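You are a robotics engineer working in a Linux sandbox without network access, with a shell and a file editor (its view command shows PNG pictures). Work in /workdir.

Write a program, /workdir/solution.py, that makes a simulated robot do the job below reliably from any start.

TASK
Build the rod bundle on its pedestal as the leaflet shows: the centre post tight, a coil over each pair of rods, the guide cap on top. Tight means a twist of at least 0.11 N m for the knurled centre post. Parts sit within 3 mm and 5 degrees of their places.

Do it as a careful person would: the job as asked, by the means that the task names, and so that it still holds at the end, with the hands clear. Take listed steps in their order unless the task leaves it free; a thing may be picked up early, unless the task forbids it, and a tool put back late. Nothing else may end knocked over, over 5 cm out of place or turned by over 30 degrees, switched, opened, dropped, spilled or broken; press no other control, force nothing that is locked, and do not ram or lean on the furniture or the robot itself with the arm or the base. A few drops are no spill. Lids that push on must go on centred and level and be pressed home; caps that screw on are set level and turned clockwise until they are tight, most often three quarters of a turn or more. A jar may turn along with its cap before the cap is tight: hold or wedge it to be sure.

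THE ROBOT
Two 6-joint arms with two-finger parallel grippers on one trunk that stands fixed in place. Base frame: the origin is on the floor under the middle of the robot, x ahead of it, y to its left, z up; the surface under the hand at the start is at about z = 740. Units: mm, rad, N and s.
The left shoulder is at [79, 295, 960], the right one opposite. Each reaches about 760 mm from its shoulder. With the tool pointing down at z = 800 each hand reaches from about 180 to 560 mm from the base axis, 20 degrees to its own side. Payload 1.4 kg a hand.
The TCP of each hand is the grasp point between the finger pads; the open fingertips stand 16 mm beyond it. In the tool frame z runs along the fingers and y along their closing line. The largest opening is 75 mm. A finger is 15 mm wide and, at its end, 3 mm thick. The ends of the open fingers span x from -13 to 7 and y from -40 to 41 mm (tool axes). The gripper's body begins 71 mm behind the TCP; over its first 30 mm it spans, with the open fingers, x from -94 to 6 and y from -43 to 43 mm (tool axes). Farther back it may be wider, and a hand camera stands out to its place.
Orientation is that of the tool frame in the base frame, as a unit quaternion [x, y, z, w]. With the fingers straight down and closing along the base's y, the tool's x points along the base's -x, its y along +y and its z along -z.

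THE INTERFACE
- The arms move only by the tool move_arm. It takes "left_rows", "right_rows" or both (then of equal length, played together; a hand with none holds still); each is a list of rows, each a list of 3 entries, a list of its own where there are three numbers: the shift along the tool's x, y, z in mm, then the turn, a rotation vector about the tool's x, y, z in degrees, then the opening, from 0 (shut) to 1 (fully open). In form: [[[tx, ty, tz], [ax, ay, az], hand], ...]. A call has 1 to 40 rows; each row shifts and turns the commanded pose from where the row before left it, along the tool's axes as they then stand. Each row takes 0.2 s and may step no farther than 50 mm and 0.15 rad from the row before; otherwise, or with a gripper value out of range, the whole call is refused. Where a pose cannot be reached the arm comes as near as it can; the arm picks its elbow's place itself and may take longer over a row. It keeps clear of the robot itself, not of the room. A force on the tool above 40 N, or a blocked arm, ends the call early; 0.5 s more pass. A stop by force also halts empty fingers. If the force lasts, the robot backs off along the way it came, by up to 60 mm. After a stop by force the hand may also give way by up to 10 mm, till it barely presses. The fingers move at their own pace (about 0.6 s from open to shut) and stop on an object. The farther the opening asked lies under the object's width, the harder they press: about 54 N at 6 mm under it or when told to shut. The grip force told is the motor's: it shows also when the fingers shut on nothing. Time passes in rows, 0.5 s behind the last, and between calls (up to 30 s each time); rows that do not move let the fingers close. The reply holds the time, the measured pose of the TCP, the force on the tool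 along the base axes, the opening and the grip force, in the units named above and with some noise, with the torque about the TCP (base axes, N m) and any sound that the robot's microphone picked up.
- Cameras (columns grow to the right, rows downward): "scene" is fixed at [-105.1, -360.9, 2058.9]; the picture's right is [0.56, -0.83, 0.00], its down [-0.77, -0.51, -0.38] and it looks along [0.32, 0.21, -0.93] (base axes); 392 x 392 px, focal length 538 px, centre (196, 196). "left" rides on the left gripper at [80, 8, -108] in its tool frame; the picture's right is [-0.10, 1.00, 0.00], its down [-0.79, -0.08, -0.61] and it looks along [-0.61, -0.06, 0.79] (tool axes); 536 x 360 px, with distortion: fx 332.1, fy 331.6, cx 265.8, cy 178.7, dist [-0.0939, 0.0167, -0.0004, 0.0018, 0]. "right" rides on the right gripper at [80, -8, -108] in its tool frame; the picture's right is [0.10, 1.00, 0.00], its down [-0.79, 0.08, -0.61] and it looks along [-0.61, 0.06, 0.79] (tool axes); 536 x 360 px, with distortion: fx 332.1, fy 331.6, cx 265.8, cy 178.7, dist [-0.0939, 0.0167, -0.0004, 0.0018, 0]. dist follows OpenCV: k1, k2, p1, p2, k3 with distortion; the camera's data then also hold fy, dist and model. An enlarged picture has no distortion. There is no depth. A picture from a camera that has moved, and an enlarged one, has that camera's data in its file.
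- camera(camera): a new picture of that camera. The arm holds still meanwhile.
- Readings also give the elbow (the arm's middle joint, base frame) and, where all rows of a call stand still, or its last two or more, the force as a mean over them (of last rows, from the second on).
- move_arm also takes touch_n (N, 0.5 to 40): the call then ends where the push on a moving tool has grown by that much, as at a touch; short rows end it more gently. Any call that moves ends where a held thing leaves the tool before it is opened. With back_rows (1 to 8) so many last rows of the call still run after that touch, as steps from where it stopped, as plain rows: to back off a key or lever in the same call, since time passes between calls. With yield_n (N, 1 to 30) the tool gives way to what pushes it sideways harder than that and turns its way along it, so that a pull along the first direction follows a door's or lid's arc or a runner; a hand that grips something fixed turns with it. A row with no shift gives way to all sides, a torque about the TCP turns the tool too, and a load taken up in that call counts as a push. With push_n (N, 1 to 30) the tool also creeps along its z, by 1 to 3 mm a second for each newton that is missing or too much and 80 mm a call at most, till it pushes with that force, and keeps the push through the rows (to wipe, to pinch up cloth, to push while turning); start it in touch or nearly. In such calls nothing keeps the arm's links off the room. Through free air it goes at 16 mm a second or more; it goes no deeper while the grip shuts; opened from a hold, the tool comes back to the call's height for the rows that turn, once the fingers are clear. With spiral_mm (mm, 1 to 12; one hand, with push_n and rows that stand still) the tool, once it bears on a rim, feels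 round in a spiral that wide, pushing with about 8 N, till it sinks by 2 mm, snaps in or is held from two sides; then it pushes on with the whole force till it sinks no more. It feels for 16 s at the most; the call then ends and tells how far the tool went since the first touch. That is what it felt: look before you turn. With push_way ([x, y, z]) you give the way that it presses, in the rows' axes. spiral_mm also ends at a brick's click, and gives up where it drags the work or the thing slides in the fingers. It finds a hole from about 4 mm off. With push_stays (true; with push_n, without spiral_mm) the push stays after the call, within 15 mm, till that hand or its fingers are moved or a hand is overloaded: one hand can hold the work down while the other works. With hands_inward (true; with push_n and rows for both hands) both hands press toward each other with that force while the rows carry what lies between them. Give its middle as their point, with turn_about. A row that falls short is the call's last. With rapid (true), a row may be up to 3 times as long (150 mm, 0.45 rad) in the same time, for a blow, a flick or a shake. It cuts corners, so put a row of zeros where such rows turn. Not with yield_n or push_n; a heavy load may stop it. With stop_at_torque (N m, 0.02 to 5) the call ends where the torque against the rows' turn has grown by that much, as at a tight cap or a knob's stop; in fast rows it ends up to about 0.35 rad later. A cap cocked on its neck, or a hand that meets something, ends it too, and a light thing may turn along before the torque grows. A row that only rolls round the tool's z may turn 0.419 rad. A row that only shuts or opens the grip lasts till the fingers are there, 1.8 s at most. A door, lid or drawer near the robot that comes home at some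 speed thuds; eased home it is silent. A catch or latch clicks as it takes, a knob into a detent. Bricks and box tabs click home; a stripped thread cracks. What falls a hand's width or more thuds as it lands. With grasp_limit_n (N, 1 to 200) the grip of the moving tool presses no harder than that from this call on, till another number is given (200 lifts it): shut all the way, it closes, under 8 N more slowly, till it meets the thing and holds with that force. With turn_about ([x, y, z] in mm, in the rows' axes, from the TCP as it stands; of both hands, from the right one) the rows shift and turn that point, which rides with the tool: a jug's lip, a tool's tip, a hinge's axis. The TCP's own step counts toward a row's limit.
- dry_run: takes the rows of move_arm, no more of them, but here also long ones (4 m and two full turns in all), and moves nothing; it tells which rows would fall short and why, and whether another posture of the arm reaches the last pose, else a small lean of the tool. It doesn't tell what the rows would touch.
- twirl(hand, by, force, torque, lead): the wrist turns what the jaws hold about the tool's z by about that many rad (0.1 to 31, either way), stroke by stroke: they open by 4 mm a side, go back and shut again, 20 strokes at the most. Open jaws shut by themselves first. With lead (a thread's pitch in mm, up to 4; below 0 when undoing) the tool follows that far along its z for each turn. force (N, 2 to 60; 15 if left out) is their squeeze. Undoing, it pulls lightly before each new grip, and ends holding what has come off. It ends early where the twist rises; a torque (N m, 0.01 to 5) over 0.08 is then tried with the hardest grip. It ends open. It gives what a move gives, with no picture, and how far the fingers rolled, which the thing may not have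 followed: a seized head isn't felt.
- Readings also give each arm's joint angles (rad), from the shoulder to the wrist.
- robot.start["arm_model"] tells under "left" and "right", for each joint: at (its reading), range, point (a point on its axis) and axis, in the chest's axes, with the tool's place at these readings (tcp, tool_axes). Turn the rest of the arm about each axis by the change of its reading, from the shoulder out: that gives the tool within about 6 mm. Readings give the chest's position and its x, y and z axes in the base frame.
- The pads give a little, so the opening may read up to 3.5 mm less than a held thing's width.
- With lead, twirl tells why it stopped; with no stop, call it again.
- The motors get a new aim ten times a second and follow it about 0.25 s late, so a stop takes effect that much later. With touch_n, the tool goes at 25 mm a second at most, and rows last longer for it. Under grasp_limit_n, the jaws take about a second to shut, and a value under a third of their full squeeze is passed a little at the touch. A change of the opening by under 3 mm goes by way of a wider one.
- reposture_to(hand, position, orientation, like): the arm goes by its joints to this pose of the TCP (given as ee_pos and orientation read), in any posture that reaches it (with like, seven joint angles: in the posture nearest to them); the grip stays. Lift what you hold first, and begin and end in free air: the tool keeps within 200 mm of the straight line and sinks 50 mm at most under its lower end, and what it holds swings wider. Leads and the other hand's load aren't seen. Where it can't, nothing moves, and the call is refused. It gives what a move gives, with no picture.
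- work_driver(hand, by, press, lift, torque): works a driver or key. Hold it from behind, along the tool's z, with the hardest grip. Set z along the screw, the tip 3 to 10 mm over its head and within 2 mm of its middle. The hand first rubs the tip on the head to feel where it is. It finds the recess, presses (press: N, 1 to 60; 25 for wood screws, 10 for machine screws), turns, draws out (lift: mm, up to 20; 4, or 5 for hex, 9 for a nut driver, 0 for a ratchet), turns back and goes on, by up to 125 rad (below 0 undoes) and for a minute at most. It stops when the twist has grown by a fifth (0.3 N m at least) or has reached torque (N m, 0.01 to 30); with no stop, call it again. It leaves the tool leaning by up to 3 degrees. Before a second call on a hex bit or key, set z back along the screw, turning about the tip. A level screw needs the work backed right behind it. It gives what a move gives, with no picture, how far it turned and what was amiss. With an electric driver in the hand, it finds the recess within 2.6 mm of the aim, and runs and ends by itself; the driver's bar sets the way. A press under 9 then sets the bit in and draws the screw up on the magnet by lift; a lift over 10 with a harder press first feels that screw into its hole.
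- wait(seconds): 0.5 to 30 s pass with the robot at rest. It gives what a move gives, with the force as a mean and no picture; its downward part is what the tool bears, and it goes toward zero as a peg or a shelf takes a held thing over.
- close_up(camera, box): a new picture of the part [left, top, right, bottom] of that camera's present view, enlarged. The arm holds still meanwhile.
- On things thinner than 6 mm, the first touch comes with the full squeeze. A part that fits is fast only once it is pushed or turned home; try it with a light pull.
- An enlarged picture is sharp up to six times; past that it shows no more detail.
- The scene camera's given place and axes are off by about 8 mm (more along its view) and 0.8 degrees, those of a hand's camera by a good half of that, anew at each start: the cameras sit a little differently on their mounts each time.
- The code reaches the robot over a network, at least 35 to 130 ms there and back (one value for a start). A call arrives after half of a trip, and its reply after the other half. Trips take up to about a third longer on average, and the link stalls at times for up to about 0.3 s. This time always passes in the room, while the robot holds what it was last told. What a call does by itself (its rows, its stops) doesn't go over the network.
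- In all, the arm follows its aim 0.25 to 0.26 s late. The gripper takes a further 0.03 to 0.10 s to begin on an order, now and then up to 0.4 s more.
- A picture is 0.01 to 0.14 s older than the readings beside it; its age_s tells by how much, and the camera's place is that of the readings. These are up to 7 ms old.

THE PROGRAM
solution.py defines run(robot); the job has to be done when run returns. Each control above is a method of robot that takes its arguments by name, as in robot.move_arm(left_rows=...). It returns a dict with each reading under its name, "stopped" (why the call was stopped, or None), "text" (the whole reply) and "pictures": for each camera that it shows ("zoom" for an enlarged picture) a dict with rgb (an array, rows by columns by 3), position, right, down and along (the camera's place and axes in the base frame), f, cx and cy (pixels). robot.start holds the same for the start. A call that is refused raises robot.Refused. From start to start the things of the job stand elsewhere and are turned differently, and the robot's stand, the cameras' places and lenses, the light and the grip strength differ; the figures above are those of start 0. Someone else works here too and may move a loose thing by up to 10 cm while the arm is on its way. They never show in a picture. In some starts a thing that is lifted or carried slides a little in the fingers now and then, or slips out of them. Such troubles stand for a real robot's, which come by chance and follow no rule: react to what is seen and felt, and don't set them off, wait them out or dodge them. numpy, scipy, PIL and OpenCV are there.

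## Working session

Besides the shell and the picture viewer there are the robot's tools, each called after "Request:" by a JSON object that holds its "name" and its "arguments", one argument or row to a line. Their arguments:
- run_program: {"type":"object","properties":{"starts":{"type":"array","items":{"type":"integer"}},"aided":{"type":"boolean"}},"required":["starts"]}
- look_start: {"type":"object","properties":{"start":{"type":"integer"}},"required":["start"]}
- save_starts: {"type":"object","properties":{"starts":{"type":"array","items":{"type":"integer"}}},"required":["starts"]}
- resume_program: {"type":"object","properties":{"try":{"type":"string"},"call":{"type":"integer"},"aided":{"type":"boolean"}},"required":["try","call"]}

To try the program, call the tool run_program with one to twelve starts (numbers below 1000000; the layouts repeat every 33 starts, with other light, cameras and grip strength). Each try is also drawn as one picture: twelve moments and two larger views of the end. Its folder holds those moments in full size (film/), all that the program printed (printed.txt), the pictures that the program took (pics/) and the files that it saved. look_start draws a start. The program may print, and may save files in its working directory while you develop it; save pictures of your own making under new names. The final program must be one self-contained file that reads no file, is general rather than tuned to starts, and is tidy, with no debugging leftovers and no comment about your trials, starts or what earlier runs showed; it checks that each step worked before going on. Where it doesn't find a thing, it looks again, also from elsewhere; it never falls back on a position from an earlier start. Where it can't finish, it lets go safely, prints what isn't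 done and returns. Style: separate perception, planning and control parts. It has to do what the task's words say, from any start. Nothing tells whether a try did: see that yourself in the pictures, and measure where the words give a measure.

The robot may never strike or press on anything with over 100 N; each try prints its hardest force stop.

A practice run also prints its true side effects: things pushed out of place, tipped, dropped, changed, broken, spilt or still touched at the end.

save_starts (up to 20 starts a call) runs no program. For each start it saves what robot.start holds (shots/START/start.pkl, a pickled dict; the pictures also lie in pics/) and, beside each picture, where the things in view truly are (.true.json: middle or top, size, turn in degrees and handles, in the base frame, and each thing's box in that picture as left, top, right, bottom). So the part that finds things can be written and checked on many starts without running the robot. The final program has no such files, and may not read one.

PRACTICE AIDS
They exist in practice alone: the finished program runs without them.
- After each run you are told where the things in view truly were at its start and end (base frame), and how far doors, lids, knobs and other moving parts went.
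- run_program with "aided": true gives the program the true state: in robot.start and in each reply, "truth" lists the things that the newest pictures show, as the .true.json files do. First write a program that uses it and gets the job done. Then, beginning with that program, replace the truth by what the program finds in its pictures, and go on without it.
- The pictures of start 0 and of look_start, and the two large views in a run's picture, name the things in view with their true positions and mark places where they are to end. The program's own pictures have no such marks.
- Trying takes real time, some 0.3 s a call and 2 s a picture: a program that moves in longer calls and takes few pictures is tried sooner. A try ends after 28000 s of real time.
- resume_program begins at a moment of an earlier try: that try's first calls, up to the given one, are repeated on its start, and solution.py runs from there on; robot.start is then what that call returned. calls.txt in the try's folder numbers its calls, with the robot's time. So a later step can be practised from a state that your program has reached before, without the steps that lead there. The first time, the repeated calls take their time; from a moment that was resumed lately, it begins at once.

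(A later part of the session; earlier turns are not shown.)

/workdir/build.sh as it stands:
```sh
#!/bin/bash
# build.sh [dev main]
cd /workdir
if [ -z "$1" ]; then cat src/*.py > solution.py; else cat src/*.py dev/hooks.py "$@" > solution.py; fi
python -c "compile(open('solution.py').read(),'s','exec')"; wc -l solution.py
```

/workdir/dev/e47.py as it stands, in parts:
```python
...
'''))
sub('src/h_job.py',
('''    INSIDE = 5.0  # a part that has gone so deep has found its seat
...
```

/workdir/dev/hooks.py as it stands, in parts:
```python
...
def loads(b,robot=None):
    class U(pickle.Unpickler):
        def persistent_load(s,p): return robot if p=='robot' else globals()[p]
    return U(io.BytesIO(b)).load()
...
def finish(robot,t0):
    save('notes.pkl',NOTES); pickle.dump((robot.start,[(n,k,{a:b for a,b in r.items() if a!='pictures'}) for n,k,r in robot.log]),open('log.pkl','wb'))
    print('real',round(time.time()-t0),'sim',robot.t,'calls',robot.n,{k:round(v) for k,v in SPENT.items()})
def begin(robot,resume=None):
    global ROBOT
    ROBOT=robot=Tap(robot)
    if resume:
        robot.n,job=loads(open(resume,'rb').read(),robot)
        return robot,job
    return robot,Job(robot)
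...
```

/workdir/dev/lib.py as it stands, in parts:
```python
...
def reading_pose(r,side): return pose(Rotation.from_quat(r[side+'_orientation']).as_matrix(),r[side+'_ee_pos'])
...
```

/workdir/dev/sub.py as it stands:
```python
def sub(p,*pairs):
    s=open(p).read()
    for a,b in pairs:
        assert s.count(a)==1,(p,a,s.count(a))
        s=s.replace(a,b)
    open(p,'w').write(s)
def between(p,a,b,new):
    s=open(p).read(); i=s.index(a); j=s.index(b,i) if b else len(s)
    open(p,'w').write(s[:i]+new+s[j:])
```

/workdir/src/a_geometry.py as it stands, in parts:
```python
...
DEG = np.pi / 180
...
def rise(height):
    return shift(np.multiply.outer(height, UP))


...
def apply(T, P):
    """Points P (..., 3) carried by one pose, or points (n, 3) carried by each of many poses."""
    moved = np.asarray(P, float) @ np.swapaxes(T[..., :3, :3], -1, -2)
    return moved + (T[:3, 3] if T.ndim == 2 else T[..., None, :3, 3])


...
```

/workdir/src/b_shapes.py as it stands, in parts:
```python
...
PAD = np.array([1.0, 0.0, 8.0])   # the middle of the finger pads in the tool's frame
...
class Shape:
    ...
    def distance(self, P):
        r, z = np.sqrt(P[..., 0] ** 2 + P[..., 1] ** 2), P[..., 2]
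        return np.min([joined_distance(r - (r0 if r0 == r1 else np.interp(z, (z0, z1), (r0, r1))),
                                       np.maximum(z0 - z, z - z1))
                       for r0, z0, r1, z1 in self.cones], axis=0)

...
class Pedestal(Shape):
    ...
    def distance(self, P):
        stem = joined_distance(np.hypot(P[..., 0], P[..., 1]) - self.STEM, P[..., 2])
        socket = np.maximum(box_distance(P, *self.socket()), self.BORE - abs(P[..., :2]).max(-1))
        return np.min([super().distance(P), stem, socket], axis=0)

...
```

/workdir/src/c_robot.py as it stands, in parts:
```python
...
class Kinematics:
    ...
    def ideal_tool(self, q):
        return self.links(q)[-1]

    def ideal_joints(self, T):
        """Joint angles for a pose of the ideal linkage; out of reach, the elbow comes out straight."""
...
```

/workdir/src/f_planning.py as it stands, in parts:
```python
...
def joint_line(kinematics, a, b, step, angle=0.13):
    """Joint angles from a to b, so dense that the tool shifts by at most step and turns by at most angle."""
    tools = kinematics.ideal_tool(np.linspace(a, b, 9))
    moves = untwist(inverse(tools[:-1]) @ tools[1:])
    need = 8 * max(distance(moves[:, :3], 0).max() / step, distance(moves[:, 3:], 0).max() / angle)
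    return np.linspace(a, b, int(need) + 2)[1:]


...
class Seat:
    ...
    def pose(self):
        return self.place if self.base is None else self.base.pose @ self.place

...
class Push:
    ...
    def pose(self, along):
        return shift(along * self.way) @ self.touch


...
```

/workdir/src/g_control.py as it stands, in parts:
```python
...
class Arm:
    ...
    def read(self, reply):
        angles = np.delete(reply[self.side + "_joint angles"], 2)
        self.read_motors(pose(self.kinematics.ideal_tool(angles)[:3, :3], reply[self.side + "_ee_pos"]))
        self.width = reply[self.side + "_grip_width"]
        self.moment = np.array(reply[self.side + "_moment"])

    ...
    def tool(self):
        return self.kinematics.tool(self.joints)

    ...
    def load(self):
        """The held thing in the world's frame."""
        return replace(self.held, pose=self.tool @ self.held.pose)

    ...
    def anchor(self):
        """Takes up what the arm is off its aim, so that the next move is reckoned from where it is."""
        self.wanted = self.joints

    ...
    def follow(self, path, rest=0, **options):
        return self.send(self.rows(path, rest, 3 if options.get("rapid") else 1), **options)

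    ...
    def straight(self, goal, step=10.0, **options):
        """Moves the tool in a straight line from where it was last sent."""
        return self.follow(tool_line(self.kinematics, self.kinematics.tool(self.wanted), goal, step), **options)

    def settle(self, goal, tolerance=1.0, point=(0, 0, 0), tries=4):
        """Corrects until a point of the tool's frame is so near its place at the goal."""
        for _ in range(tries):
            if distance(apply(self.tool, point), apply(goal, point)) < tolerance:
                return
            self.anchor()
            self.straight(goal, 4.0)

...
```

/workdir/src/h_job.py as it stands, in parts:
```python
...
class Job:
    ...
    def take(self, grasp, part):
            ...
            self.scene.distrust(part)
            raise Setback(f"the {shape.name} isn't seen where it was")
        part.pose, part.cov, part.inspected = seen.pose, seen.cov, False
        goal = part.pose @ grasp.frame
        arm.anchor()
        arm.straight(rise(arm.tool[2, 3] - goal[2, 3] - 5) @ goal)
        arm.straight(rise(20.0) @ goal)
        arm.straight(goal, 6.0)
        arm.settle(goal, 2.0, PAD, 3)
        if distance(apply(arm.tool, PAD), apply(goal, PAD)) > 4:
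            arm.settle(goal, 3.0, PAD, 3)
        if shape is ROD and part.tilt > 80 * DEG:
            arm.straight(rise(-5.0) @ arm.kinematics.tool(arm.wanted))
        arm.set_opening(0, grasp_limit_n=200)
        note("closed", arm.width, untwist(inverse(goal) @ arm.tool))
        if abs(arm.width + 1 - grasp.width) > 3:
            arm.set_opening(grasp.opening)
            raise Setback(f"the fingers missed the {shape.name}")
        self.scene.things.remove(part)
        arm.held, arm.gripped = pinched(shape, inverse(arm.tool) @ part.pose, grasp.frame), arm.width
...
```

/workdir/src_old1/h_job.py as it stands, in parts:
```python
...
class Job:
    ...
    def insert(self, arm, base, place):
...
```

```bash
cd /workdir && cat dev/q25.py; echo ------; cat dev/lib.py | head -60; echo -----; sed -n 236,258p runs/033_start63/calls.txt | cut -c1-200; grep -n "^\[2[345][0-9] " runs/033_start63/printed.txt | cut -c1-170
```

```text
import pickle,sys,numpy as np
np.set_printoptions(precision=2,suppress=True,linewidth=220)
for run in sys.argv[1:]:
    start,log=pickle.load(open(run+'/log.pkl','rb')); tot=0; print(run)
    for i in range(1,len(log)):
        (n0,k0,a),(n1,k1,b)=log[i-1],log[i]
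        if n1=='close_up' and n0=='move_arm' and 'truth' in a and 'truth' in b:
            side='left' if 'left_rows' in k0 else 'right'
            if a[side+'_grip_force']<3: continue
            tcp=np.array(a[side+'_ee_pos'])
            near=lambda T:min(T,key=lambda t:np.linalg.norm(t['centre']-tcp))
            if not a['truth'] or not b['truth']: continue
            ta,tb=near(a['truth']),near(b['truth']); tot+=1
            d=np.subtract(tb['centre'],ta['centre'])
            if ta['name']==tb['name'] and 1.8<np.linalg.norm(d)<15: print('  ',i+1,side,len(k0[side+'_rows']),ta['name'],d,np.array(a[side+'_joint angles']))
    print('  of',tot)
------
import glob,pickle,sys,time,os,json
for _f in sorted(glob.glob('/workdir/src/*.py')): exec(compile(open(_f).read(),_f,'exec'))
np.set_printoptions(precision=2,suppress=True,linewidth=220)
def draw(v,th,sc=1.5,gam=.7,im=None):
    if im is None:
        im=cv2.resize((255*(np.clip(v.image,0,255)/255.)**gam).astype('uint8'),None,fx=sc,fy=sc,interpolation=cv2.INTER_CUBIC)
        cs,_=cv2.findContours(cv2.resize(v.hidden,None,fx=sc,fy=sc,interpolation=cv2.INTER_NEAREST),cv2.RETR_LIST,cv2.CHAIN_APPROX_NONE); cv2.drawContours(im,cs,-1,(90,90,255),1)
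    if th is None: return im
    E=visible_edges(v,th.shape,th.pose)
    if len(E)==0: return im
    q,n,w=match_edges(v,th.pose,E,3); p=v.project(apply(th.pose,E[:,:3])); e=((q-p)*n).sum(1)
    for p,e,w in zip(p,e,w): cv2.circle(im,tuple(int(x) for x in (p+.5)*sc),1,(0,255,0) if abs(e)<1.2 and w>.3 else (255,0,0),-1)
    return im
def label(im,t,at=(4,14)): cv2.putText(im,t,at,cv2.FONT_HERSHEY_SIMPLEX,.45,(255,255,0),1); return im
def sheet(ims,cols,out='v/a.png'):
    h=max(i.shape[0] for i in ims);w=max(i.shape[1] for i in ims); W=np.zeros((h*((len(ims)+cols-1)//cols),w*cols,3),'uint8')
    for j,i in enumerate(ims): W[j//cols*h:j//cols*h+i.shape[0],j%cols*w:j%cols*w+i.shape[1]]=i
    cv2.imwrite(out,W[:,:,::-1])
def learn(make,p,data,rounds=4,fixed=(),sig=1.):
    """make(p,D)->shape; data: dicts v,th(prior). shared dimensions"""
    names=list(p)
    for rnd in range(rounds):
        H=np.diag([1e9 if n in fixed else sig**-2 for n in names]);b=np.zeros(len(p))
        for D in data:
            v=D['v']; M=make(p,D); th=fit_edges(v,Thing(M,D['th'].pose,D['cov'])); D['th']=th; T=th.pose; c=apply(inverse(T),v.eye)
            E0=M.edges(c); Ev=visible_edges(v,M,T)
            if len(Ev)<12: continue
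            vis=(abs(E0[:,None,:3]-Ev[None,:,:3]).sum(2)<1e-9).any(1)
            q,n,w=match_edges(v,T,E0[vis],5 if rnd<rounds-2 else 3)
            res=lambda T,E:((q-v.project(apply(T,E[vis][:,:3])))*n).sum(1)
            e=res(T,E0); Es=[make({**p,k:p[k]+1e-4},D).edges(c) for k in names]
            if any(len(E)!=len(E0) for E in Es): continue
            Jp=np.array([(res(T,E)-e)/1e-4 for E in Es]).T; Jt=np.array([(res(T@twist(1e-5*x),E0)-e)/1e-5 for x in np.eye(6)]).T
            W=np.sqrt(w/(1+(e/(3 if rnd<rounds-2 else 1.2))**2)**2); Jp*=W[:,None];Jt*=W[:,None];e=e*W
            K=np.linalg.solve(Jt.T@Jt+np.linalg.inv(D['cov']),Jt.T@Jp); H+=Jp.T@Jp-Jp.T@Jt@K; b-=Jp.T@e-K.T@(Jt.T@e)
        p={k:p[k]+x for k,x in zip(names,np.linalg.solve(H,b))}
    print({k:round(float(x),2) for k,x in p.items()},'score',np.mean([D['th'].score for D in data]).round(3)); return p
def sub(cls):
    def make(p,D=None):
        s=cls.__new__(cls); s.__dict__.update(p); s.__init__(); return s
    return make
def reading_pose(r,side): return pose(Rotation.from_quat(r[side+'_orientation']).as_matrix(),r[side+'_ee_pos'])
exec(open('/workdir/dev/hooks.py').read())
-----
236 384.5 s move_arm
237 386.6 s move_arm
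238 388.2 s move_arm
239 388.3 s close_up
240 391.0 s move_arm
241 395.3 s move_arm
242 401.2 s move_arm
243 401.3 s close_up
244 402.5 s move_arm
245 403.7 s move_arm
246 405.1 s move_arm
247 406.3 s move_arm
248 407.5 s move_arm
249 408.5 s move_arm
250 409.3 s move_arm
251 410.9 s move_arm
252 415.7 s move_arm
253 415.8 s close_up
254 417.8 s move_arm
255 417.8 s close_up
256 418.8 s move_arm
257 418.9 s close_up
258 421.4 s move_arm
182:[230 378s] held: rod [ 518.  -142.4  894.9] tilt 1.8 sc 0.92/48 [-0.8  0.2  0.   0.1 -1.9 -0.6]
183:[230 378s] see: collar [ 489.  -150.5  806.3] tilt 0.6 sc 0.92/23 [ 0.4 -0.7  1.  -0.1  0.1 -0.1]
184:[231 380s] peck: [ 2.3 -3.2  2. ] [ 7.2 -4.3  6.1]
185:[232 380s] held: rod [ 518.9 -143.2  867.3] tilt 1.3 sc 0.92/47 [-0.1 -0.  -0.  -0.  -0.8  0. ]
186:[232 380s] see: collar [ 488.7 -150.5  804.6] tilt 0.0 sc 0.82/90 [ 0.1 -0.7 -0.7 -0.6  0.1 -0.1]
187:[232 380s] foot: [ 3.7 -6.6  0. ] [ 3.  -3.4  2.2]
188:[232 380s] miss: [ 3.7 -6.6  0. ] 0.00 True False
189:[233 383s] peck: [-1.9  4.2 -9.7] [-5.7  2.3 -0.3]
190:[234 383s] held: rod [ 515.9 -135.9  855.6] tilt 0.8 sc 0.97/30 [-0.  -0.  -0.  -0.   0.   0.1]
191:[234 383s] see: collar [ 489.3 -148.9  804.9] tilt 0.1 sc 0.84/134 [ 0.7  0.9 -0.5 -0.8  0.1  0.9]
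192:[234 383s] foot: [-0.8  1.5  0. ] [-0.9  2.2 -9.8]
193:[235 384s] sink: [-1.   2.3  9.9] 8.00 [-3.5  0.8 -0.1]
194:[239 388s] see: pedestal [ 488.7 -149.8  756. ] tilt 0.0 sc 0.00/0 [0. 0. 0. 0. 0. 0.]
195:[239 388s] see: collar [ 490.1 -149.8  805.7] tilt 0.3 sc 0.93/41 [ 1.5  0.1  0.3 -0.3  0.1  0.1]
196:[239 388s] confirm: rod [ 516.1 -138.5  845.7] tilt 1.1 sc 0.88/75 [-0.4  0.1 -0.3 -1.7 -0.3 -0. ] 0.22 True 0.81
198:[241 395s] arrived: 17 19 [ 0.3 -0.6  1. ]
199:[241 395s] grasp: right cost 7.4 w 7/31 pitch 30 h 82 rod [493.2  87.9 810.3] tilt 0.0 sc 0.00/0
200:[242 401s] arrived: 25 25 [ 0.5 -2.  -1.2]
201:[243 401s] above: rod [499.5  94.2 810.3] tilt 1.5 sc 0.77/63 [ 5.5  4.9  0.1 -1.3  0.8 -0. ]
202:[249 408s] closed: 5.50 [-5.6 -0.7 -4.2 -0.  -0.9  0.4]
203:[251 411s] place: rod [ 460.3 -159.5  785.7] 8 7.07
204:[252 416s] arrived: 17 17 [-5.3 -2.4 -4.5]
205:[253 416s] held: rod [ 454.4 -163.8  882. ] tilt 2.1 sc 0.89/65 [ 2.4  0.1  2.5  0.3  1.2 -1.5]
206:[253 416s] see: collar [ 489.5 -150.6  805.8] tilt 0.7 sc 0.23/28 [ 0.9 -0.7  0.4  0.   0.  -0. ]
207:[254 418s] peck: [ 1.1  1.3 -4. ] [2.6 1.1 3.9]
208:[255 418s] held: rod [ 460.3 -159.6  862.1] tilt 1.3 sc 0.91/61 [ 0.5  0.  -0.6 -0.  -0.5  0.2]
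209:[255 418s] see: collar [ 488.1 -149.9  804.1] tilt 0.2 sc 0.88/120 [-0.5 -0.1 -1.2 -0.8 -0.1  0.8]
210:[255 418s] foot: None [ 0.7  2.1 -2.5]
211:[256 419s] more: [ 3.3  2.9 -2.8] [2.8 0.2 8.3]
212:[257 419s] held: rod [ 461.4 -159.1  862.1] tilt 2.2 sc 0.92/60 [ 0.5  0.  -0.6 -0.1 -0.5  0.5]
213:[257 419s] see: collar [ 487.9 -149.9  804. ] tilt 0.2 sc 0.86/114 [-0.8 -0.1 -1.3 -0.8  0.   0.7]
214:[257 419s] miss: [ 2.8  3.2 -0. ] 1.29 False False
215:[258 421s] peck: [-1.4 -1.4 -2.8] [-0.1  0.8  4.3]
216:[259 421s] held: rod [ 457.  -163.7  862.3] tilt 2.2 sc 0.89/59 [ 0.3  0.  -0.6 -0.  -0.5  0.1]
217:[259 421s] see: collar [ 488.  -149.6  804. ] tilt 0.2 sc 0.86/126 [-0.6  0.2 -1.3 -0.7 -0.1  0.8]
218:[259 421s] foot: None [-2.  -1.6 -2.1]
```

```bash
cd /workdir && python - <<'E'
import sys; sys.path.insert(0,'dev')
from sub import *
sub('src/h_job.py',("""        arm.settle(goal, 2.0, PAD, 3)
        if distance(apply(arm.tool, PAD), apply(goal, PAD)) > 4:
            arm.settle(goal, 3.0, PAD, 3)
""","""        arm.settle(goal, 2.0, PAD)
"""))
E
cat > dev/m8.py <<'E'
def run(robot):
    start,log=pickle.load(open('/workdir/runs/033_start63/log.pkl','rb'))
    for i in range(239,253):
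        name,kw,old=log[i]
        r=getattr(robot,name)(**kw)
        print(i+1,name,r['t'],old['t'],np.array(r.get('right_ee_pos',[0,0,0])),np.array(old.get('right_ee_pos',[0,0,0])))
        if name=='close_up':
            def show(r):
                print('   ',r['t'],r['pictures']['zoom'].get('age_s'),np.array(r['pictures']['zoom']['position']),[(t['name'],np.round(t['box'],1).tolist()) for t in r['truth']][:4])
            show(r); show(dict(old,pictures=r['pictures']))
            for k in range(4):
                show(robot.close_up(**kw))
            robot.wait(seconds=1.0); show(robot.close_up(**kw))
E
./build.sh dev/m8.py; python - <<'E'
import pickle
start,log=pickle.load(open('/workdir/runs/033_start63/log.pkl','rb'))
print(log[242][0],log[242][1]); print(log[242][2]['truth'][:2]); print(log[242][2]['text'])
E
```

```text
2938 solution.py
close_up {'camera': 'right', 'box': [50, 0, 487, 293]}
[{'name': 'rod collar', 'centre': [480.0, -160.0, 805.0], 'size': [88.0, 88.0, 65.0], 'yaw': -180.0, 'tilt': 0, 'foot_top_z': [773.0, 838.0]}, {'name': 'blue-tipped rod', 'centre': [508.0, -150.0, 846.0], 'size': [8.0, 8.0, 120.0], 'yaw': -100.0, 'tilt': 0, 'foot_top_z': [786.0, 906.0]}]
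1.14 times; it has an f, cx and cy of its own
```

```bash
cd /workdir && cat > dev/m8.py <<'E'
def run(robot):
    start,log=pickle.load(open('/workdir/runs/033_start63/log.pkl','rb'))
    for i in range(239,253):
        name,kw,old=log[i]
        r=getattr(robot,name)(**kw)
        print(i+1,name,r['t'],old['t'],np.array(r.get('right_ee_pos',[0,0,0])),np.array(old.get('right_ee_pos',[0,0,0])))
        if name=='close_up':
            g=lambda r:np.asarray(r['pictures']['zoom']['rgb'],np.float32).mean(2)
            first=g(r)
            def show(r):
                p=r['pictures']['zoom']
                print('   ',r['t'],p.get('age_s'),np.array(p['position']),cv2.phaseCorrelate(first,g(r)),[t['centre'] for t in r['truth'] if 'rod' in t['name']][-3:])
            show(r)
            for k in range(3):
                show(robot.close_up(**kw))
            robot.wait(seconds=1.0); show(robot.close_up(**kw))
E
./build.sh dev/m8.py
```

```text
2941 solution.py
```

Request:
{"name": "resume_program", "arguments": {
  "try": "033_start63",
  "call": 239,
  "aided": true
}}

```text
start 63: the program crashed; ended at 400 s after 4 calls; force stops 0; side effects: none; picture: runs/034_start63/film.png
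truly, at the start (base frame, mm): rod collar middle [457.0, -342.0, 780.0], turned 119.0 degrees; blue-tipped rod middle [486.0, 112.0, 810.0], turned -90.0 degrees; blue-tipped rod middle [486.0, 74.0, 810.0], turned -90.0 degrees; blue-tipped rod middle [486.0, 36.0, 810.0], turned -90.0 degrees; blue-tipped rod middle [486.0, -2.0, 810.0], turned -90.0 degrees; blue-tipped rod middle [530.0, 112.0, 810.0], turned -90.0 degrees; blue-tipped rod middle [530.0, 74.0, 810.0], turned -90.0 degrees; blue-tipped rod middle [530.0, 36.0, 810.0], turned -90.0 degrees; blue-tipped rod middle [530.0, -2.0, 810.0], turned -90.0 degrees; tied copper coil middle [333.0, 145.0, 757.0], turned 137.0 degrees; tied copper coil middle [384.0, -36.0, 762.0], turned 116.0 degrees; tied copper coil middle [575.0, 91.0, 762.0], turned 57.0 degrees; tied copper coil middle [425.0, 207.0, 757.0], turned -53.0 degrees; guide cap middle [494.0, -535.0, 761.0], turned 95.0 degrees; knurled centre post middle [367.0, -480.0, 772.0], turned 15.0 degrees; rod board middle [480.0, 55.0, 753.0], turned -90.0 degrees
truly, at the end (base frame, mm): rod collar middle [480.0, -160.0, 805.0], turned -180.0 degrees; blue-tipped rod middle [508.0, -150.0, 846.0], turned -100.0 degrees; blue-tipped rod middle [486.0, 74.0, 810.0], turned -90.0 degrees; blue-tipped rod middle [508.0, -169.0, 846.0], turned 168.0 degrees; blue-tipped rod middle [490.0, -188.0, 846.0], turned -88.0 degrees; blue-tipped rod middle [530.0, 112.0, 810.0], turned -90.0 degrees; blue-tipped rod middle [530.0, 74.0, 810.0], turned -90.0 degrees; blue-tipped rod middle [530.0, 36.0, 810.0], turned -90.0 degrees; blue-tipped rod middle [470.0, -188.0, 846.0], turned -103.0 degrees; tied copper coil middle [333.0, 145.0, 757.0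], turned 137.0 degrees; tied copper coil middle [384.0, -36.0, 762.0], turned 116.0 degrees; tied copper coil middle [575.0, 91.0, 762.0], turned 57.0 degrees; tied copper coil middle [425.0, 207.0, 757.0], turned -53.0 degrees; guide cap middle [494.0, -535.0, 761.0], turned 95.0 degrees; knurled centre post middle [480.0, -160.0, 858.0], turned 62.0 degrees; rod board middle [480.0, 55.0, 753.0], turned -90.0 degrees
240 move_arm 389.5 391.0 [ 288.2 -426.1 1032. ] [ 288.2 -425.9 1031.8]
241 move_arm 393.9 395.3 [ 288.2 -426.  1032. ] [ 288.2 -425.8 1031.8]
242 move_arm 399.6 401.2 [489.5  69.6 889.7] [490.2  69.9 892.5]
Traceback (most recent call last):
  File "solution.py", line 2931, in run
    print(i+1,name,r['t'],old['t'],np.array(r.get('right_ee_pos',[0,0,0])),np.array(old.get('right_ee_pos',[0,0,0])))
                   ~^^^^^
KeyError: 't'
```

```bash
cd /workdir && sed -i "s/r\['t'\]/r.get('t')/g; s/old\['t'\]/old.get('t')/" dev/m8.py && ./build.sh dev/m8.py
```

```text
2941 solution.py
```

Request:
{"name": "resume_program", "arguments": {
  "try": "033_start63",
  "call": 239,
  "aided": true
}}

```text
start 63: the program ran to its end; ended at 417 s after 24 calls; force stops 0; side effects: rods rod is still touched; picture: runs/035_start63/film.png
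truly, at the start (base frame, mm): rod collar middle [457.0, -342.0, 780.0], turned 119.0 degrees; blue-tipped rod middle [486.0, 112.0, 810.0], turned -90.0 degrees; blue-tipped rod middle [486.0, 74.0, 810.0], turned -90.0 degrees; blue-tipped rod middle [486.0, 36.0, 810.0], turned -90.0 degrees; blue-tipped rod middle [486.0, -2.0, 810.0], turned -90.0 degrees; blue-tipped rod middle [530.0, 112.0, 810.0], turned -90.0 degrees; blue-tipped rod middle [530.0, 74.0, 810.0], turned -90.0 degrees; blue-tipped rod middle [530.0, 36.0, 810.0], turned -90.0 degrees; blue-tipped rod middle [530.0, -2.0, 810.0], turned -90.0 degrees; tied copper coil middle [333.0, 145.0, 757.0], turned 137.0 degrees; tied copper coil middle [384.0, -36.0, 762.0], turned 116.0 degrees; tied copper coil middle [575.0, 91.0, 762.0], turned 57.0 degrees; tied copper coil middle [425.0, 207.0, 757.0], turned -53.0 degrees; guide cap middle [494.0, -535.0, 761.0], turned 95.0 degrees; knurled centre post middle [367.0, -480.0, 772.0], turned 15.0 degrees; rod board middle [480.0, 55.0, 753.0], turned -90.0 degrees
truly, at the end (base frame, mm): rod collar middle [480.0, -160.0, 805.0], turned -180.0 degrees; blue-tipped rod middle [508.0, -150.0, 846.0], turned -100.0 degrees; blue-tipped rod middle [441.0, -176.0, 896.0], turned -89.0 degrees; blue-tipped rod middle [508.0, -169.0, 846.0], turned 168.0 degrees; blue-tipped rod middle [490.0, -188.0, 846.0], turned -88.0 degrees; blue-tipped rod middle [530.0, 112.0, 810.0], turned -90.0 degrees; blue-tipped rod middle [530.0, 74.0, 810.0], turned -90.0 degrees; blue-tipped rod middle [530.0, 36.0, 810.0], turned -90.0 degrees; blue-tipped rod middle [470.0, -188.0, 846.0], turned -103.0 degrees; tied copper coil middle [384.0, -36.0, 762.0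], turned 116.0 degrees; tied copper coil middle [575.0, 91.0, 762.0], turned 57.0 degrees; tied copper coil middle [425.0, 207.0, 757.0], turned -53.0 degrees; guide cap middle [494.0, -535.0, 761.0], turned 95.0 degrees; knurled centre post middle [480.0, -160.0, 858.0], turned 62.0 degrees; setting pedestal middle [480.0, -160.0, 761.0], turned -90.0 degrees; rod board middle [480.0, 55.0, 753.0], turned -90.0 degrees
 389.5 391.0 [ 288.3 -426.1 1031.8] [ 288.2 -425.9 1031.8]
241 move_arm 393.9 395.3 [ 288.3 -426.  1031.8] [ 288.2 -425.8 1031.8]
242 move_arm 399.6 401.2 [489.5  69.2 891.2] [490.2  69.9 892.5]
243 close_up None None [0 0 0] [0 0 0]
    None 0.073 [387.2   7.  952.6] ((0.0, 5.684341886080802e-14), 1.0000000000001557) [[530.0, 36.0, 810.0], [470.0, -188.0, 846.0], [480.0, 55.0, 753.0]]
    None 0.096 [387.4   7.2 952.4] ((-0.27887774659177467, 1.0562865996651283), 0.9235535295902456) [[530.0, 36.0, 810.0], [470.0, -188.0, 846.0], [480.0, 55.0, 753.0]]
    None 0.075 [387.3   7.1 952.2] ((0.4606175584599441, 8.061110769238923), 0.573698608649611) [[530.0, 36.0, 810.0], [470.0, -188.0, 846.0], [480.0, 55.0, 753.0]]
    None 0.088 [387.3   7.1 952.1] ((1.1621513119227416, 13.783517856738968), 0.5381872952622151) [[530.0, 36.0, 810.0], [470.0, -188.0, 846.0], [480.0, 55.0, 753.0]]
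    None 0.086 [386.4   6.6 950.8] ((-0.024352600361055465, 0.053582365420027145), 0.1828150768044554) [[530.0, 36.0, 810.0], [470.0, -188.0, 846.0], [480.0, 55.0, 753.0]]
244 move_arm 402.6 402.5 [488.1  72.9 882.3] [488.1  72.  879.5]
245 move_arm 403.8 403.7 [498.9  84.1 868.5] [498.   82.1 861.6]
246 move_arm 405.4 405.1 [494.7  80.5 842.2] [496.3  82.9 846.3]
247 move_arm 406.6 406.3 [495.2  78.9 830.8] [494.9  77.2 831. ]
248 move_arm 407.9 407.5 [497.7  76.  832.6] [500.   77.7 842. ]
249 move_arm 408.9 408.5 [498.3  75.7 833.4] [500.8  78.  844.6]
250 move_arm 409.7 409.3 [498.7  75.9 839.8] [501.2  77.8 846.2]
251 move_arm 411.4 410.9 [502.6  75.7 898.9] [499.6  73.6 895. ]
252 move_arm 415.4 415.7 [ 446.  -177.1  909.9] [ 448.1 -176.7  913.1]
253 close_up None None [0 0 0] [0 0 0]
    None 0.09 [ 344.8 -240.4  973.4] ((0.0, 0.0), 1.0) [[530.0, 74.0, 810.0], [530.0, 36.0, 810.0], [470.0, -188.0, 846.0]]
    None 0.079 [ 345.  -240.3  973.6] ((1.0738675676563503, -6.197106115384713), 0.512217017829173) [[530.0, 74.0, 810.0], [530.0, 36.0, 810.0], [470.0, -188.0, 846.0]]
    None 0.093 [ 345.1 -240.3  973.7] ((1.749837813677118, -11.336959721773582), 0.38284760742030516) [[530.0, 74.0, 810.0], [530.0, 36.0, 810.0], [470.0, -188.0, 846.0]]
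    None 0.106 [ 345.1 -240.3  973.7] ((1.9441448047939502, -16.2108458453163), 0.3925199647989783) [[530.0, 74.0, 810.0], [530.0, 36.0, 810.0], [470.0, -188.0, 846.0]]
    None 0.083 [ 347.  -239.7  975. ] ((0.025079602518928823, -0.02374678486998505), 0.17332140063062126) [[530.0, 74.0, 810.0], [530.0, 36.0, 810.0], [470.0, -188.0, 846.0]]
```

```bash
cd /workdir && ls runs/035_start63/pics | tail -24; python - <<'E'
import glob,cv2,numpy as np
fs=sorted(glob.glob('runs/035_start63/pics/*zoom*.png'))[-10:]
ims=[cv2.resize(cv2.imread(f),(400,266)) for f in fs]
W=np.vstack([np.hstack([ims[0],ims[2],ims[3],ims[4]]),np.hstack([ims[5],ims[7],ims[8],ims[9]])])
cv2.imwrite('v/a.png',W)
E
python - <<'E'
import pickle,numpy as np
np.set_printoptions(precision=2,suppress=True,linewidth=200)
start,log=pickle.load(open('/workdir/runs/033_start63/log.pkl','rb'))
for i in range(236,256):
    n,k,r=log[i]
    if n=='move_arm':
        s='right' if 'right_rows' in k else 'left'
        print(i+1,s,len(k[s+'_rows']),r['t'],np.array(r[s+'_joint angles']),np.array(r[s+'_wrist_force']),np.array(r[s+'_moment']),np.array(r[s+'_elbow']))
E
```

```text
280_zoom.json
280_zoom.png
284_zoom.json
284_zoom.png
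285_zoom.json
285_zoom.png
286_zoom.json
286_zoom.png
287_zoom.json
287_zoom.png
289_zoom.json
289_zoom.png
300_zoom.json
300_zoom.png
301_zoom.json
301_zoom.png
302_zoom.json
302_zoom.png
303_zoom.json
303_zoom.png
305_zoom.json
305_zoom.png
237 left 1 386.6 [ 0.69  1.03  0.    0.89  0.46  1.09 -0.51] [ 0.4 -0.7 -0.5] [-0.02 -0.02 -0.03] [ 252.5  141.9 1096.6]
238 left 5 388.2 [ 0.69  1.03  0.    0.73  0.63  1.09 -0.51] [-2.   0.1 -1.8] [-0.03  0.01  0.02] [ 249.3  144.9 1097.1]
240 left 3 391.0 [ 0.69  1.05  0.    0.61  0.73  1.09 -0.51] [-5.7  3.1 -1.5] [-0.02 -0.01  0.02] [ 252.6  142.6 1091.8]
241 left 19 395.3 [-0.25 -0.1   0.    1.7   1.28  1.57  0.  ] [3.6 0.3 1.8] [-0.03  0.01 -0.01] [  55.   298.6 1224. ]
242 right 25 401.2 [0.74 1.08 0.   0.56 1.05 1.71 0.2 ] [5.5 6.2 1.7] [-0.05  0.07 -0.02] [ 245.8 -129.  1085.1]
244 right 2 402.5 [0.74 1.24 0.   0.29 1.21 1.72 0.18] [ 2.4  1.7 -1.5] [-0.04  0.06 -0.02] [ 257.6 -117.2 1047.1]
245 right 3 403.7 [0.74 1.24 0.   0.37 1.09 1.72 0.19] [ 3.2  2.9 -0.1] [0.   0.05 0.04] [ 257.6 -117.2 1047.1]
246 right 4 405.1 [0.75 1.16 0.   0.59 0.94 1.72 0.19] [-8.6 -9.  -2.2] [ 0.11 -0.06  0.04] [ 251.9 -121.4 1064.7]
247 right 3 406.3 [0.74 1.22 0.   0.54 0.98 1.72 0.19] [-6.7 -5.  -1.1] [0.05 0.   0.05] [ 256.6 -118.8 1052.6]
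248 right 3 407.5 [0.74 1.17 0.   0.59 0.94 1.72 0.2 ] [ 2.7  3.3 -0.1] [-0.03  0.05  0.01] [ 254.  -122.7 1062.3]
249 right 1 408.5 [0.74 1.18 0.   0.56 0.95 1.72 0.2 ] [-1.5 -1.  -0.2] [ 0.07 -0.02  0.  ] [ 254.2 -121.9 1061.4]
250 right 1 409.3 [0.74 1.18 0.   0.55 0.97 1.72 0.2 ] [ 6.3  7.1 -0.3] [-0.01  0.06 -0.02] [ 256.8 -120.9 1060.9]
251 right 5 410.9 [0.73 1.21 0.   0.29 1.17 1.72 0.2 ] [ 2.1  2.  -0.8] [-0.01  0.04  0.1 ] [ 258.7 -118.7 1050.7]
252 right 17 415.7 [ 0.3   0.3   0.    1.77  0.63  1.5  -0.18] [-5.9 -1.6 -2. ] [ 0.   -0.07  0.  ] [ 155.8 -270.2 1213.4]
254 right 6 417.8 [ 0.29  0.32  0.    1.83  0.5   1.47 -0.16] [2.6 1.1 3.9] [-0.03  0.11  0.08] [ 159.4 -274.5 1211.5]
256 right 1 418.8 [ 0.29  0.32  0.    1.84  0.49  1.47 -0.16] [2.8 0.2 8.3] [-0.1   0.22  0.06] [ 159.4 -274.5 1211.5]
```

View /workdir/v/a.png

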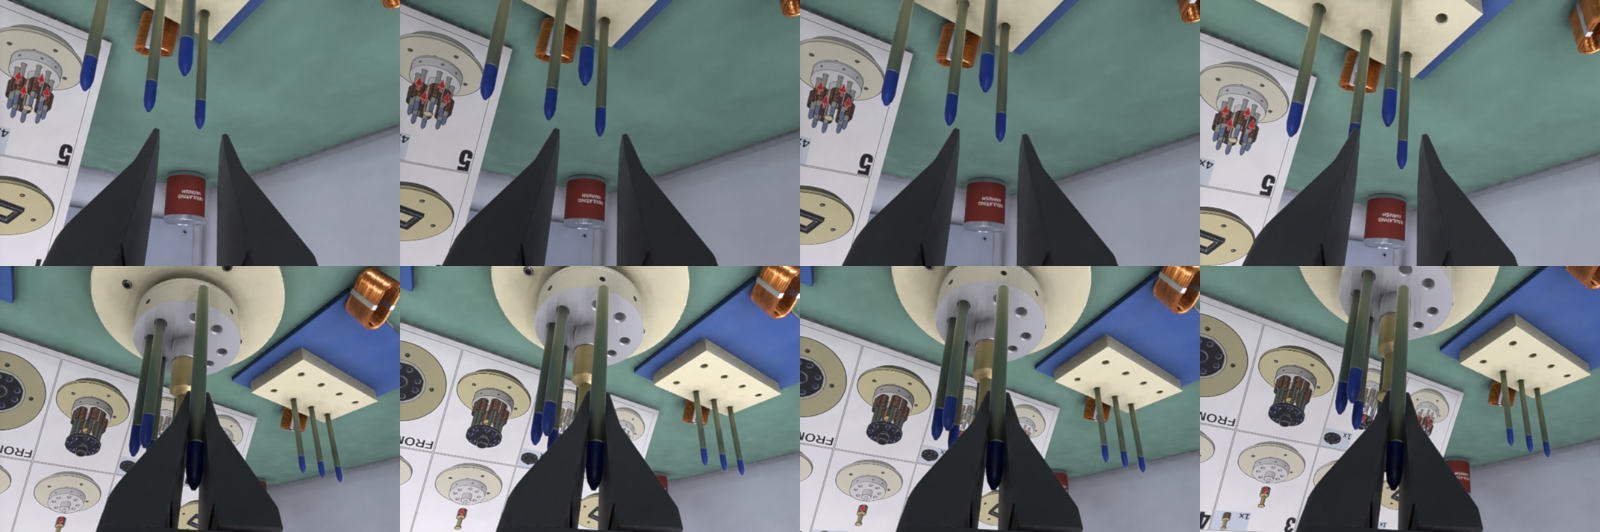

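```bash
cd /workdir; cat > dev/q26.py <<'E'
exec(open('/workdir/dev/lib.py').read())
run='runs/033_start63'
n,job=loads(open(run+'/job_239.pkl','rb').read(),None)
start,log=pickle.load(open(run+'/log.pkl','rb'))
for arm in job.arms:
    e=arm.kinematics.errors; print(arm.side,e[:12]/DEG,e[12:15],e[15:18]/DEG,e[18:21],e[21:]/DEG)
arm=job.arms[1]; K=arm.kinematics
for call in (242,252):
    prev=[l for l in log[:call-1] if 'right_ee_pos' in l[2]][-1][2]
    T=reading_pose(prev,'right'); print('call',call)
    for row in log[call-1][1]['right_rows']:
        T=T@pose(Rotation.from_rotvec(np.array(row[1])*DEG).as_matrix(),row[0])
        q=K.ideal_joints(T); D=K.tool(q)
        print(T[:3,3],q,D[:3,3]-T[:3,3],Rotation.from_matrix(D[:3,:3]@T[:3,:3].T).as_rotvec()/DEG)
E
python dev/q26.py
```

```text
left [-1.12  0.28  0.61  1.35  0.6   2.04  0.    0.02 -0.07  0.23  1.52  0.  ] [ 3.35  0.95 -4.13] [-0.01 -0.85  0.  ] [-1.43 -0.4  -1.88] [-0.8  -0.31 -0.05]
right [ 0.35  0.28 -0.61 -3.47 -2.93  0.28  0.    0.06  0.12  0.47  0.32 -0.01] [-3.34 -0.95 -2.46] [ 0.02 -1.25  0.  ] [-0.88 -1.26 -0.33] [ 0.38 -0.02  0.12]
call 242
[ 288.06 -425.72 1031.79] [-0.51 -0.1   1.7   1.28  1.56 -0.01] [12.86 -0.42  2.88] [ 0.9  -4.95  0.7 ]
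[ 288.06 -425.72 1031.79] [-0.51 -0.1   1.7   1.28  1.56 -0.01] [12.86 -0.42  2.88] [ 0.9  -4.95  0.7 ]
[ 315.66 -414.58 1025.14] [-0.42 -0.03  1.67  1.24  1.58  0.02] [12.9   1.31  3.08] [ 1.24 -4.82  0.71]
[ 339.76 -400.32 1020.07] [-0.34  0.02  1.64  1.21  1.59  0.03] [12.71  2.85  3.42] [ 1.53 -4.67  0.74]
[ 363.   -382.85 1014.39] [-0.26  0.07  1.61  1.18  1.6   0.04] [12.39  4.36  3.73] [ 1.81 -4.5   0.77]
[ 384.98 -362.23 1008.09] [-0.18  0.12  1.58  1.14  1.61  0.06] [11.94  5.82  4.  ] [ 2.07 -4.3   0.81]
[ 405.32 -338.56 1001.19] [-0.1   0.17  1.55  1.11  1.62  0.07] [11.36  7.23  4.22] [ 2.3  -4.09  0.84]
[ 423.64 -311.99  993.7 ] [-0.02  0.22  1.52  1.08  1.63  0.09] [10.66  8.56  4.39] [ 2.52 -3.86  0.87]
[ 439.55 -282.72  985.63] [0.06 0.27 1.49 1.04 1.64 0.1 ] [9.86 9.8  4.5 ] [ 2.71 -3.62  0.9 ]
[ 452.73 -251.01  976.98] [0.14 0.32 1.47 1.01 1.65 0.12] [ 8.95 10.94  4.54] [ 2.88 -3.36  0.94]
[ 462.85 -217.13  967.79] [0.22 0.37 1.44 0.98 1.66 0.13] [ 7.94 11.97  4.51] [ 3.03 -3.09  0.97]
[ 469.64 -181.42  958.05] [0.31 0.42 1.41 0.94 1.67 0.15] [ 6.85 12.88  4.41] [ 3.15 -2.81  1.  ]
[ 472.85 -144.24  947.79] [0.39 0.47 1.38 0.91 1.68 0.16] [ 5.69 13.65  4.22] [ 3.25 -2.52  1.03]
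[ 472.28 -105.98  937.03] [0.47 0.52 1.35 0.88 1.69 0.18] [ 4.47 14.28  3.95] [ 3.32 -2.23  1.06]
[467.77 -67.06 925.78] [0.55 0.57 1.32 0.84 1.7  0.2 ] [ 3.21 14.76  3.59] [ 3.36 -1.94  1.09]
[459.21 -27.92 914.06] [0.63 0.62 1.29 0.81 1.71 0.21] [ 1.93 15.09  3.15] [ 3.39 -1.64  1.12]
[446.56  11.   901.9 ] [0.71 0.67 1.26 0.78 1.72 0.23] [ 0.63 15.26  2.62] [ 3.38 -1.35  1.16]
[429.8   49.24 889.31] [0.79 0.72 1.23 0.75 1.73 0.24] [-0.66 15.27  2.01] [ 3.35 -1.06  1.19]
[429.8   49.24 889.31] [0.79 0.72 1.23 0.75 1.73 0.24] [-0.66 15.27  2.01] [ 3.35 -1.06  1.19]
[429.8   49.24 889.31] [0.79 0.72 1.23 0.75 1.73 0.24] [-0.66 15.27  2.01] [ 3.35 -1.06  1.19]
[445.9   50.68 888.39] [0.77 0.79 1.11 0.8  1.72 0.22] [-0.31 15.3   1.93] [ 3.35 -1.13  1.16]
[460.81  56.73 888.24] [0.75 0.86 0.98 0.86 1.71 0.21] [-0.2  15.33  1.83] [ 3.33 -1.15  1.17]
[475.7   62.77 888.1 ] [0.74 0.96 0.81 0.94 1.71 0.2 ] [-0.08 15.37  1.74] [ 3.31 -1.18  1.17]
[490.62  68.82 887.95] [0.73 1.09 0.56 1.05 1.7  0.19] [ 0.04 15.43  1.66] [ 3.3  -1.2   1.17]
[490.62  68.82 887.95] [0.73 1.09 0.56 1.05 1.7  0.19] [ 0.04 15.43  1.66] [ 3.3  -1.2   1.17]
call 252
[499.66  73.65 895.05] [0.73 1.2  0.32 1.16 1.72 0.2 ] [-0.12 15.54  1.8 ] [ 3.29 -1.2   1.23]
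[499.66  73.65 895.05] [0.73 1.2  0.32 1.16 1.72 0.2 ] [-0.12 15.54  1.8 ] [ 3.29 -1.2   1.23]
[504.82  56.43 903.93] [0.7  1.08 0.51 1.08 1.7  0.16] [ 0.3  15.49  2.26] [ 3.28 -1.32  1.24]
[506.04  35.39 912.63] [0.67 0.97 0.69 1.01 1.68 0.13] [ 0.77 15.42  2.74] [ 3.28 -1.44  1.24]
[503.33  12.43 919.35] [0.63 0.86 0.87 0.94 1.66 0.1 ] [ 1.27 15.28  3.24] [ 3.29 -1.57  1.25]
[496.68 -11.98 923.88] [0.6  0.75 1.04 0.87 1.64 0.07] [ 1.8  15.08  3.77] [ 3.29 -1.71  1.25]
[486.14 -37.38 926.03] [0.57 0.64 1.22 0.8  1.63 0.04] [ 2.35 14.83  4.29] [ 3.29 -1.86  1.26]
[471.83 -63.29 925.63] [0.53 0.53 1.4  0.74 1.61 0.01] [ 2.93 14.52  4.81] [ 3.29 -2.01  1.26]
[453.92 -89.27 922.56] [ 0.5   0.42  1.58  0.67  1.59 -0.02] [ 3.55 14.17  5.29] [ 3.28 -2.16  1.26]
[ 432.65 -114.86  916.73] [ 0.47  0.3   1.75  0.6   1.57 -0.05] [ 4.2  13.78  5.72] [ 3.27 -2.33  1.27]
[ 432.65 -114.86  916.73] [ 0.47  0.3   1.75  0.6   1.57 -0.05] [ 4.2  13.78  5.72] [ 3.27 -2.33  1.27]
[ 432.65 -114.86  916.73] [ 0.47  0.3   1.75  0.6   1.57 -0.05] [ 4.2  13.78  5.72] [ 3.27 -2.33  1.27]
[ 437.94 -129.81  916.44] [ 0.42  0.3   1.76  0.6   1.55 -0.09] [ 4.83 13.5   5.92] [ 3.23 -2.47  1.26]
[ 442.43 -145.02  915.93] [ 0.38  0.3   1.76  0.61  1.53 -0.12] [ 5.48 13.21  6.05] [ 3.19 -2.62  1.23]
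[ 449.2  -159.28  915.83] [ 0.34  0.31  1.75  0.62  1.51 -0.16] [ 6.07 12.89  6.22] [ 3.14 -2.75  1.22]
[ 454.8  -174.03  912.16] [ 0.3   0.32  1.74  0.63  1.49 -0.2 ] [ 6.76 12.56  6.26] [ 3.09 -2.89  1.19]
[ 454.8  -174.03  912.16] [ 0.3   0.32  1.74  0.63  1.49 -0.2 ] [ 6.76 12.56  6.26] [ 3.09 -2.89  1.19]
```

```bash
cd /workdir && grep -n "def joint_line" -A14 src/*.py && grep -n "def paced" -A22 src/f_planning.py && cat > dev/m8.py <<'E'
def run(robot):
    t0=time.time(); robot,job=begin(robot,'/workdir/runs/033_start63/job_239.pkl')
    start,log=pickle.load(open('/workdir/runs/033_start63/log.pkl','rb'))
    for i in range(239,253):
        name,kw,old=log[i]
        r=getattr(robot,name)(**kw)
    r=robot.wait(seconds=2.0)
    arm=job.arms[1]; K=arm.kinematics; arm.read(r); arm.anchor(); arm.opening=0.0
    arm.straight(rise(110.0)@arm.tool)
    def at(elbow,swing=0.3,pitch=2.6,z=1030,lean=1.57,roll=0):
        s=np.linspace(-0.6,1.4,801); q=np.array([[swing,a,elbow,pitch-a-elbow,lean,roll] for a in s])
        return q[np.argmin(abs(K.ideal_tool(q)[:,2,3]-z))]
    def rod(r):
        tcp=np.array(r['right_ee_pos']); return np.array(min((t for t in r['truth'] if t['name']=='blue-tipped rod'),key=lambda t:np.linalg.norm(t['centre']-tcp))['centre'])
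    def go(label,q,mm=44,rad=0.14,n=None):
        arm.anchor(); a=arm.wanted
        path=list(joint_line(K,a,q,mm,rad)) if n is None else list(np.linspace(a,q,n+1)[1:])
        r=arm.follow(path+path[-1:],may_stop=True); seq=[r]+[robot.wait(seconds=s) for s in (0.5,0.5,1.5)]
        arm.read(seq[-1])
        print(label,len(path),a.round(2),q.round(2),'| true',*[rod(x)-rod(seq[-1]) for x in seq[:-1]],'| read',(np.array(r['right_ee_pos'])-seq[-1]['right_ee_pos']).round(1))
    go('init',at(1.2))
    for n in (3,6,12):
        go('out',at(0.56),n=n); go('in',at(1.2),n=n)
    go('-',at(1.45)); go('out',at(0.8),n=3); go('in',at(1.45),n=3)
    go('-',at(1.9)); go('out',at(1.25),n=4); go('in',at(1.9),n=4)
    go('far',at(0.56)); go('out',at(0.33),n=2); go('in',at(0.56),n=2); go('out',at(0.33),n=2); go('in',at(1.75),n=8)
    go('far',at(0.7)); go('in',at(1.75))
    go('swing',at(1.75,-0.5)); go('swing',at(1.75,0.7))
    go('pitch',at(1.75,0.3,2.9)); go('pitch',at(1.75,0.3,2.2)); go('roll',at(1.75,0.3,2.9,roll=1.2)); go('roll',at(1.75,0.3,2.9,roll=-1.2))
    finish(robot,t0)
E
./build.sh dev/m8.py
```

```text
src/f_planning.py:181:def joint_line(kinematics, a, b, step, angle=0.13):
src/f_planning.py-182-    """Joint angles from a to b, so dense that the tool shifts by at most step and turns by at most angle."""
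src/f_planning.py-183-    tools = kinematics.ideal_tool(np.linspace(a, b, 9))
src/f_planning.py-184-    moves = untwist(inverse(tools[:-1]) @ tools[1:])
src/f_planning.py-185-    need = 8 * max(distance(moves[:, :3], 0).max() / step, distance(moves[:, 3:], 0).max() / angle)
src/f_planning.py-186-    return np.linspace(a, b, int(need) + 2)[1:]
src/f_planning.py-187-
src/f_planning.py-188-
src/f_planning.py-189-def tool_line(kinematics, a, b, step):
src/f_planning.py-190-    """Joint angles that take the tool straight from pose a to pose b."""
src/f_planning.py-191-    move = untwist(inverse(a) @ b)
src/f_planning.py-192-    count = int(max(np.linalg.norm(move[:3]) / step, np.linalg.norm(move[3:]) / 0.1)) + 1
src/f_planning.py-193-    return kinematics.joints(a @ twist(np.outer(np.arange(1, count + 1) / count, move)))
src/f_planning.py-194-
src/f_planning.py-195-
243:def paced(scene, arm, path):
244-    """A path with shorter steps where it comes near things, as the arm strays from it at speed."""
245-    gaps = scene.gap_to_things(hand_spheres(arm, np.array(path), max(arm.opening, arm.width), arm.held))
246-    steps = np.interp([gaps[i:i + 3].min() for i in range(len(path) - 1)], (10, 28), (16, 50))
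247-    return np.vstack([joint_line(arm.kinematics, a, b, step, step / 300) for a, b, step in zip(path, path[1:], steps)])
248-
249-
250-def viewpoints(scene, arm, point, ranges, gap=25.0):
251-    """Joint angles from which the hand's camera sees a point past the fingers, and the ways it then looks."""
252-    kinematics = arm.kinematics
253-    heading = np.arctan2(*(point - kinematics.base)[1::-1])
254-    yaw, pitch, across, up, reach = grid(np.arange(-75, 76, 25), np.arange(-30, 41, 14), (-0.25, 0, 0.25),
255-                                         (-0.12, -0.3), ranges)
256-    hands = hand_down(heading + yaw * DEG, pitch * DEG)
257-    seen = apply(arm.mount, unit(np.c_[across, up, 1 + 0 * up]) * reach[:, None])
258-    tools = pose(hands[:, :3, :3], point - np.einsum("nij,nj->ni", hands[:, :3, :3], seen))
259-    q = kinematics.joints(tools)
260-    good = np.flatnonzero(kinematics.margin(q) > 0.12)
261-    eyes = (tools[good] @ arm.mount)[:, :3, 3]
262-    sight = np.linspace(eyes, point, 16, axis=1)[:, :-3]
263-    open_view = scene.gaps_at(sight, [thing for thing in scene.things if thing.shape is not LEAFLET]).min(1) > 5
264-    good, eyes = good[open_view], eyes[open_view]
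265-    free = np.concatenate([hand_clearance(scene, arm, part, Gripper.FULL) > gap for part in np.array_split(q[good], 8)])
2955 solution.py
```

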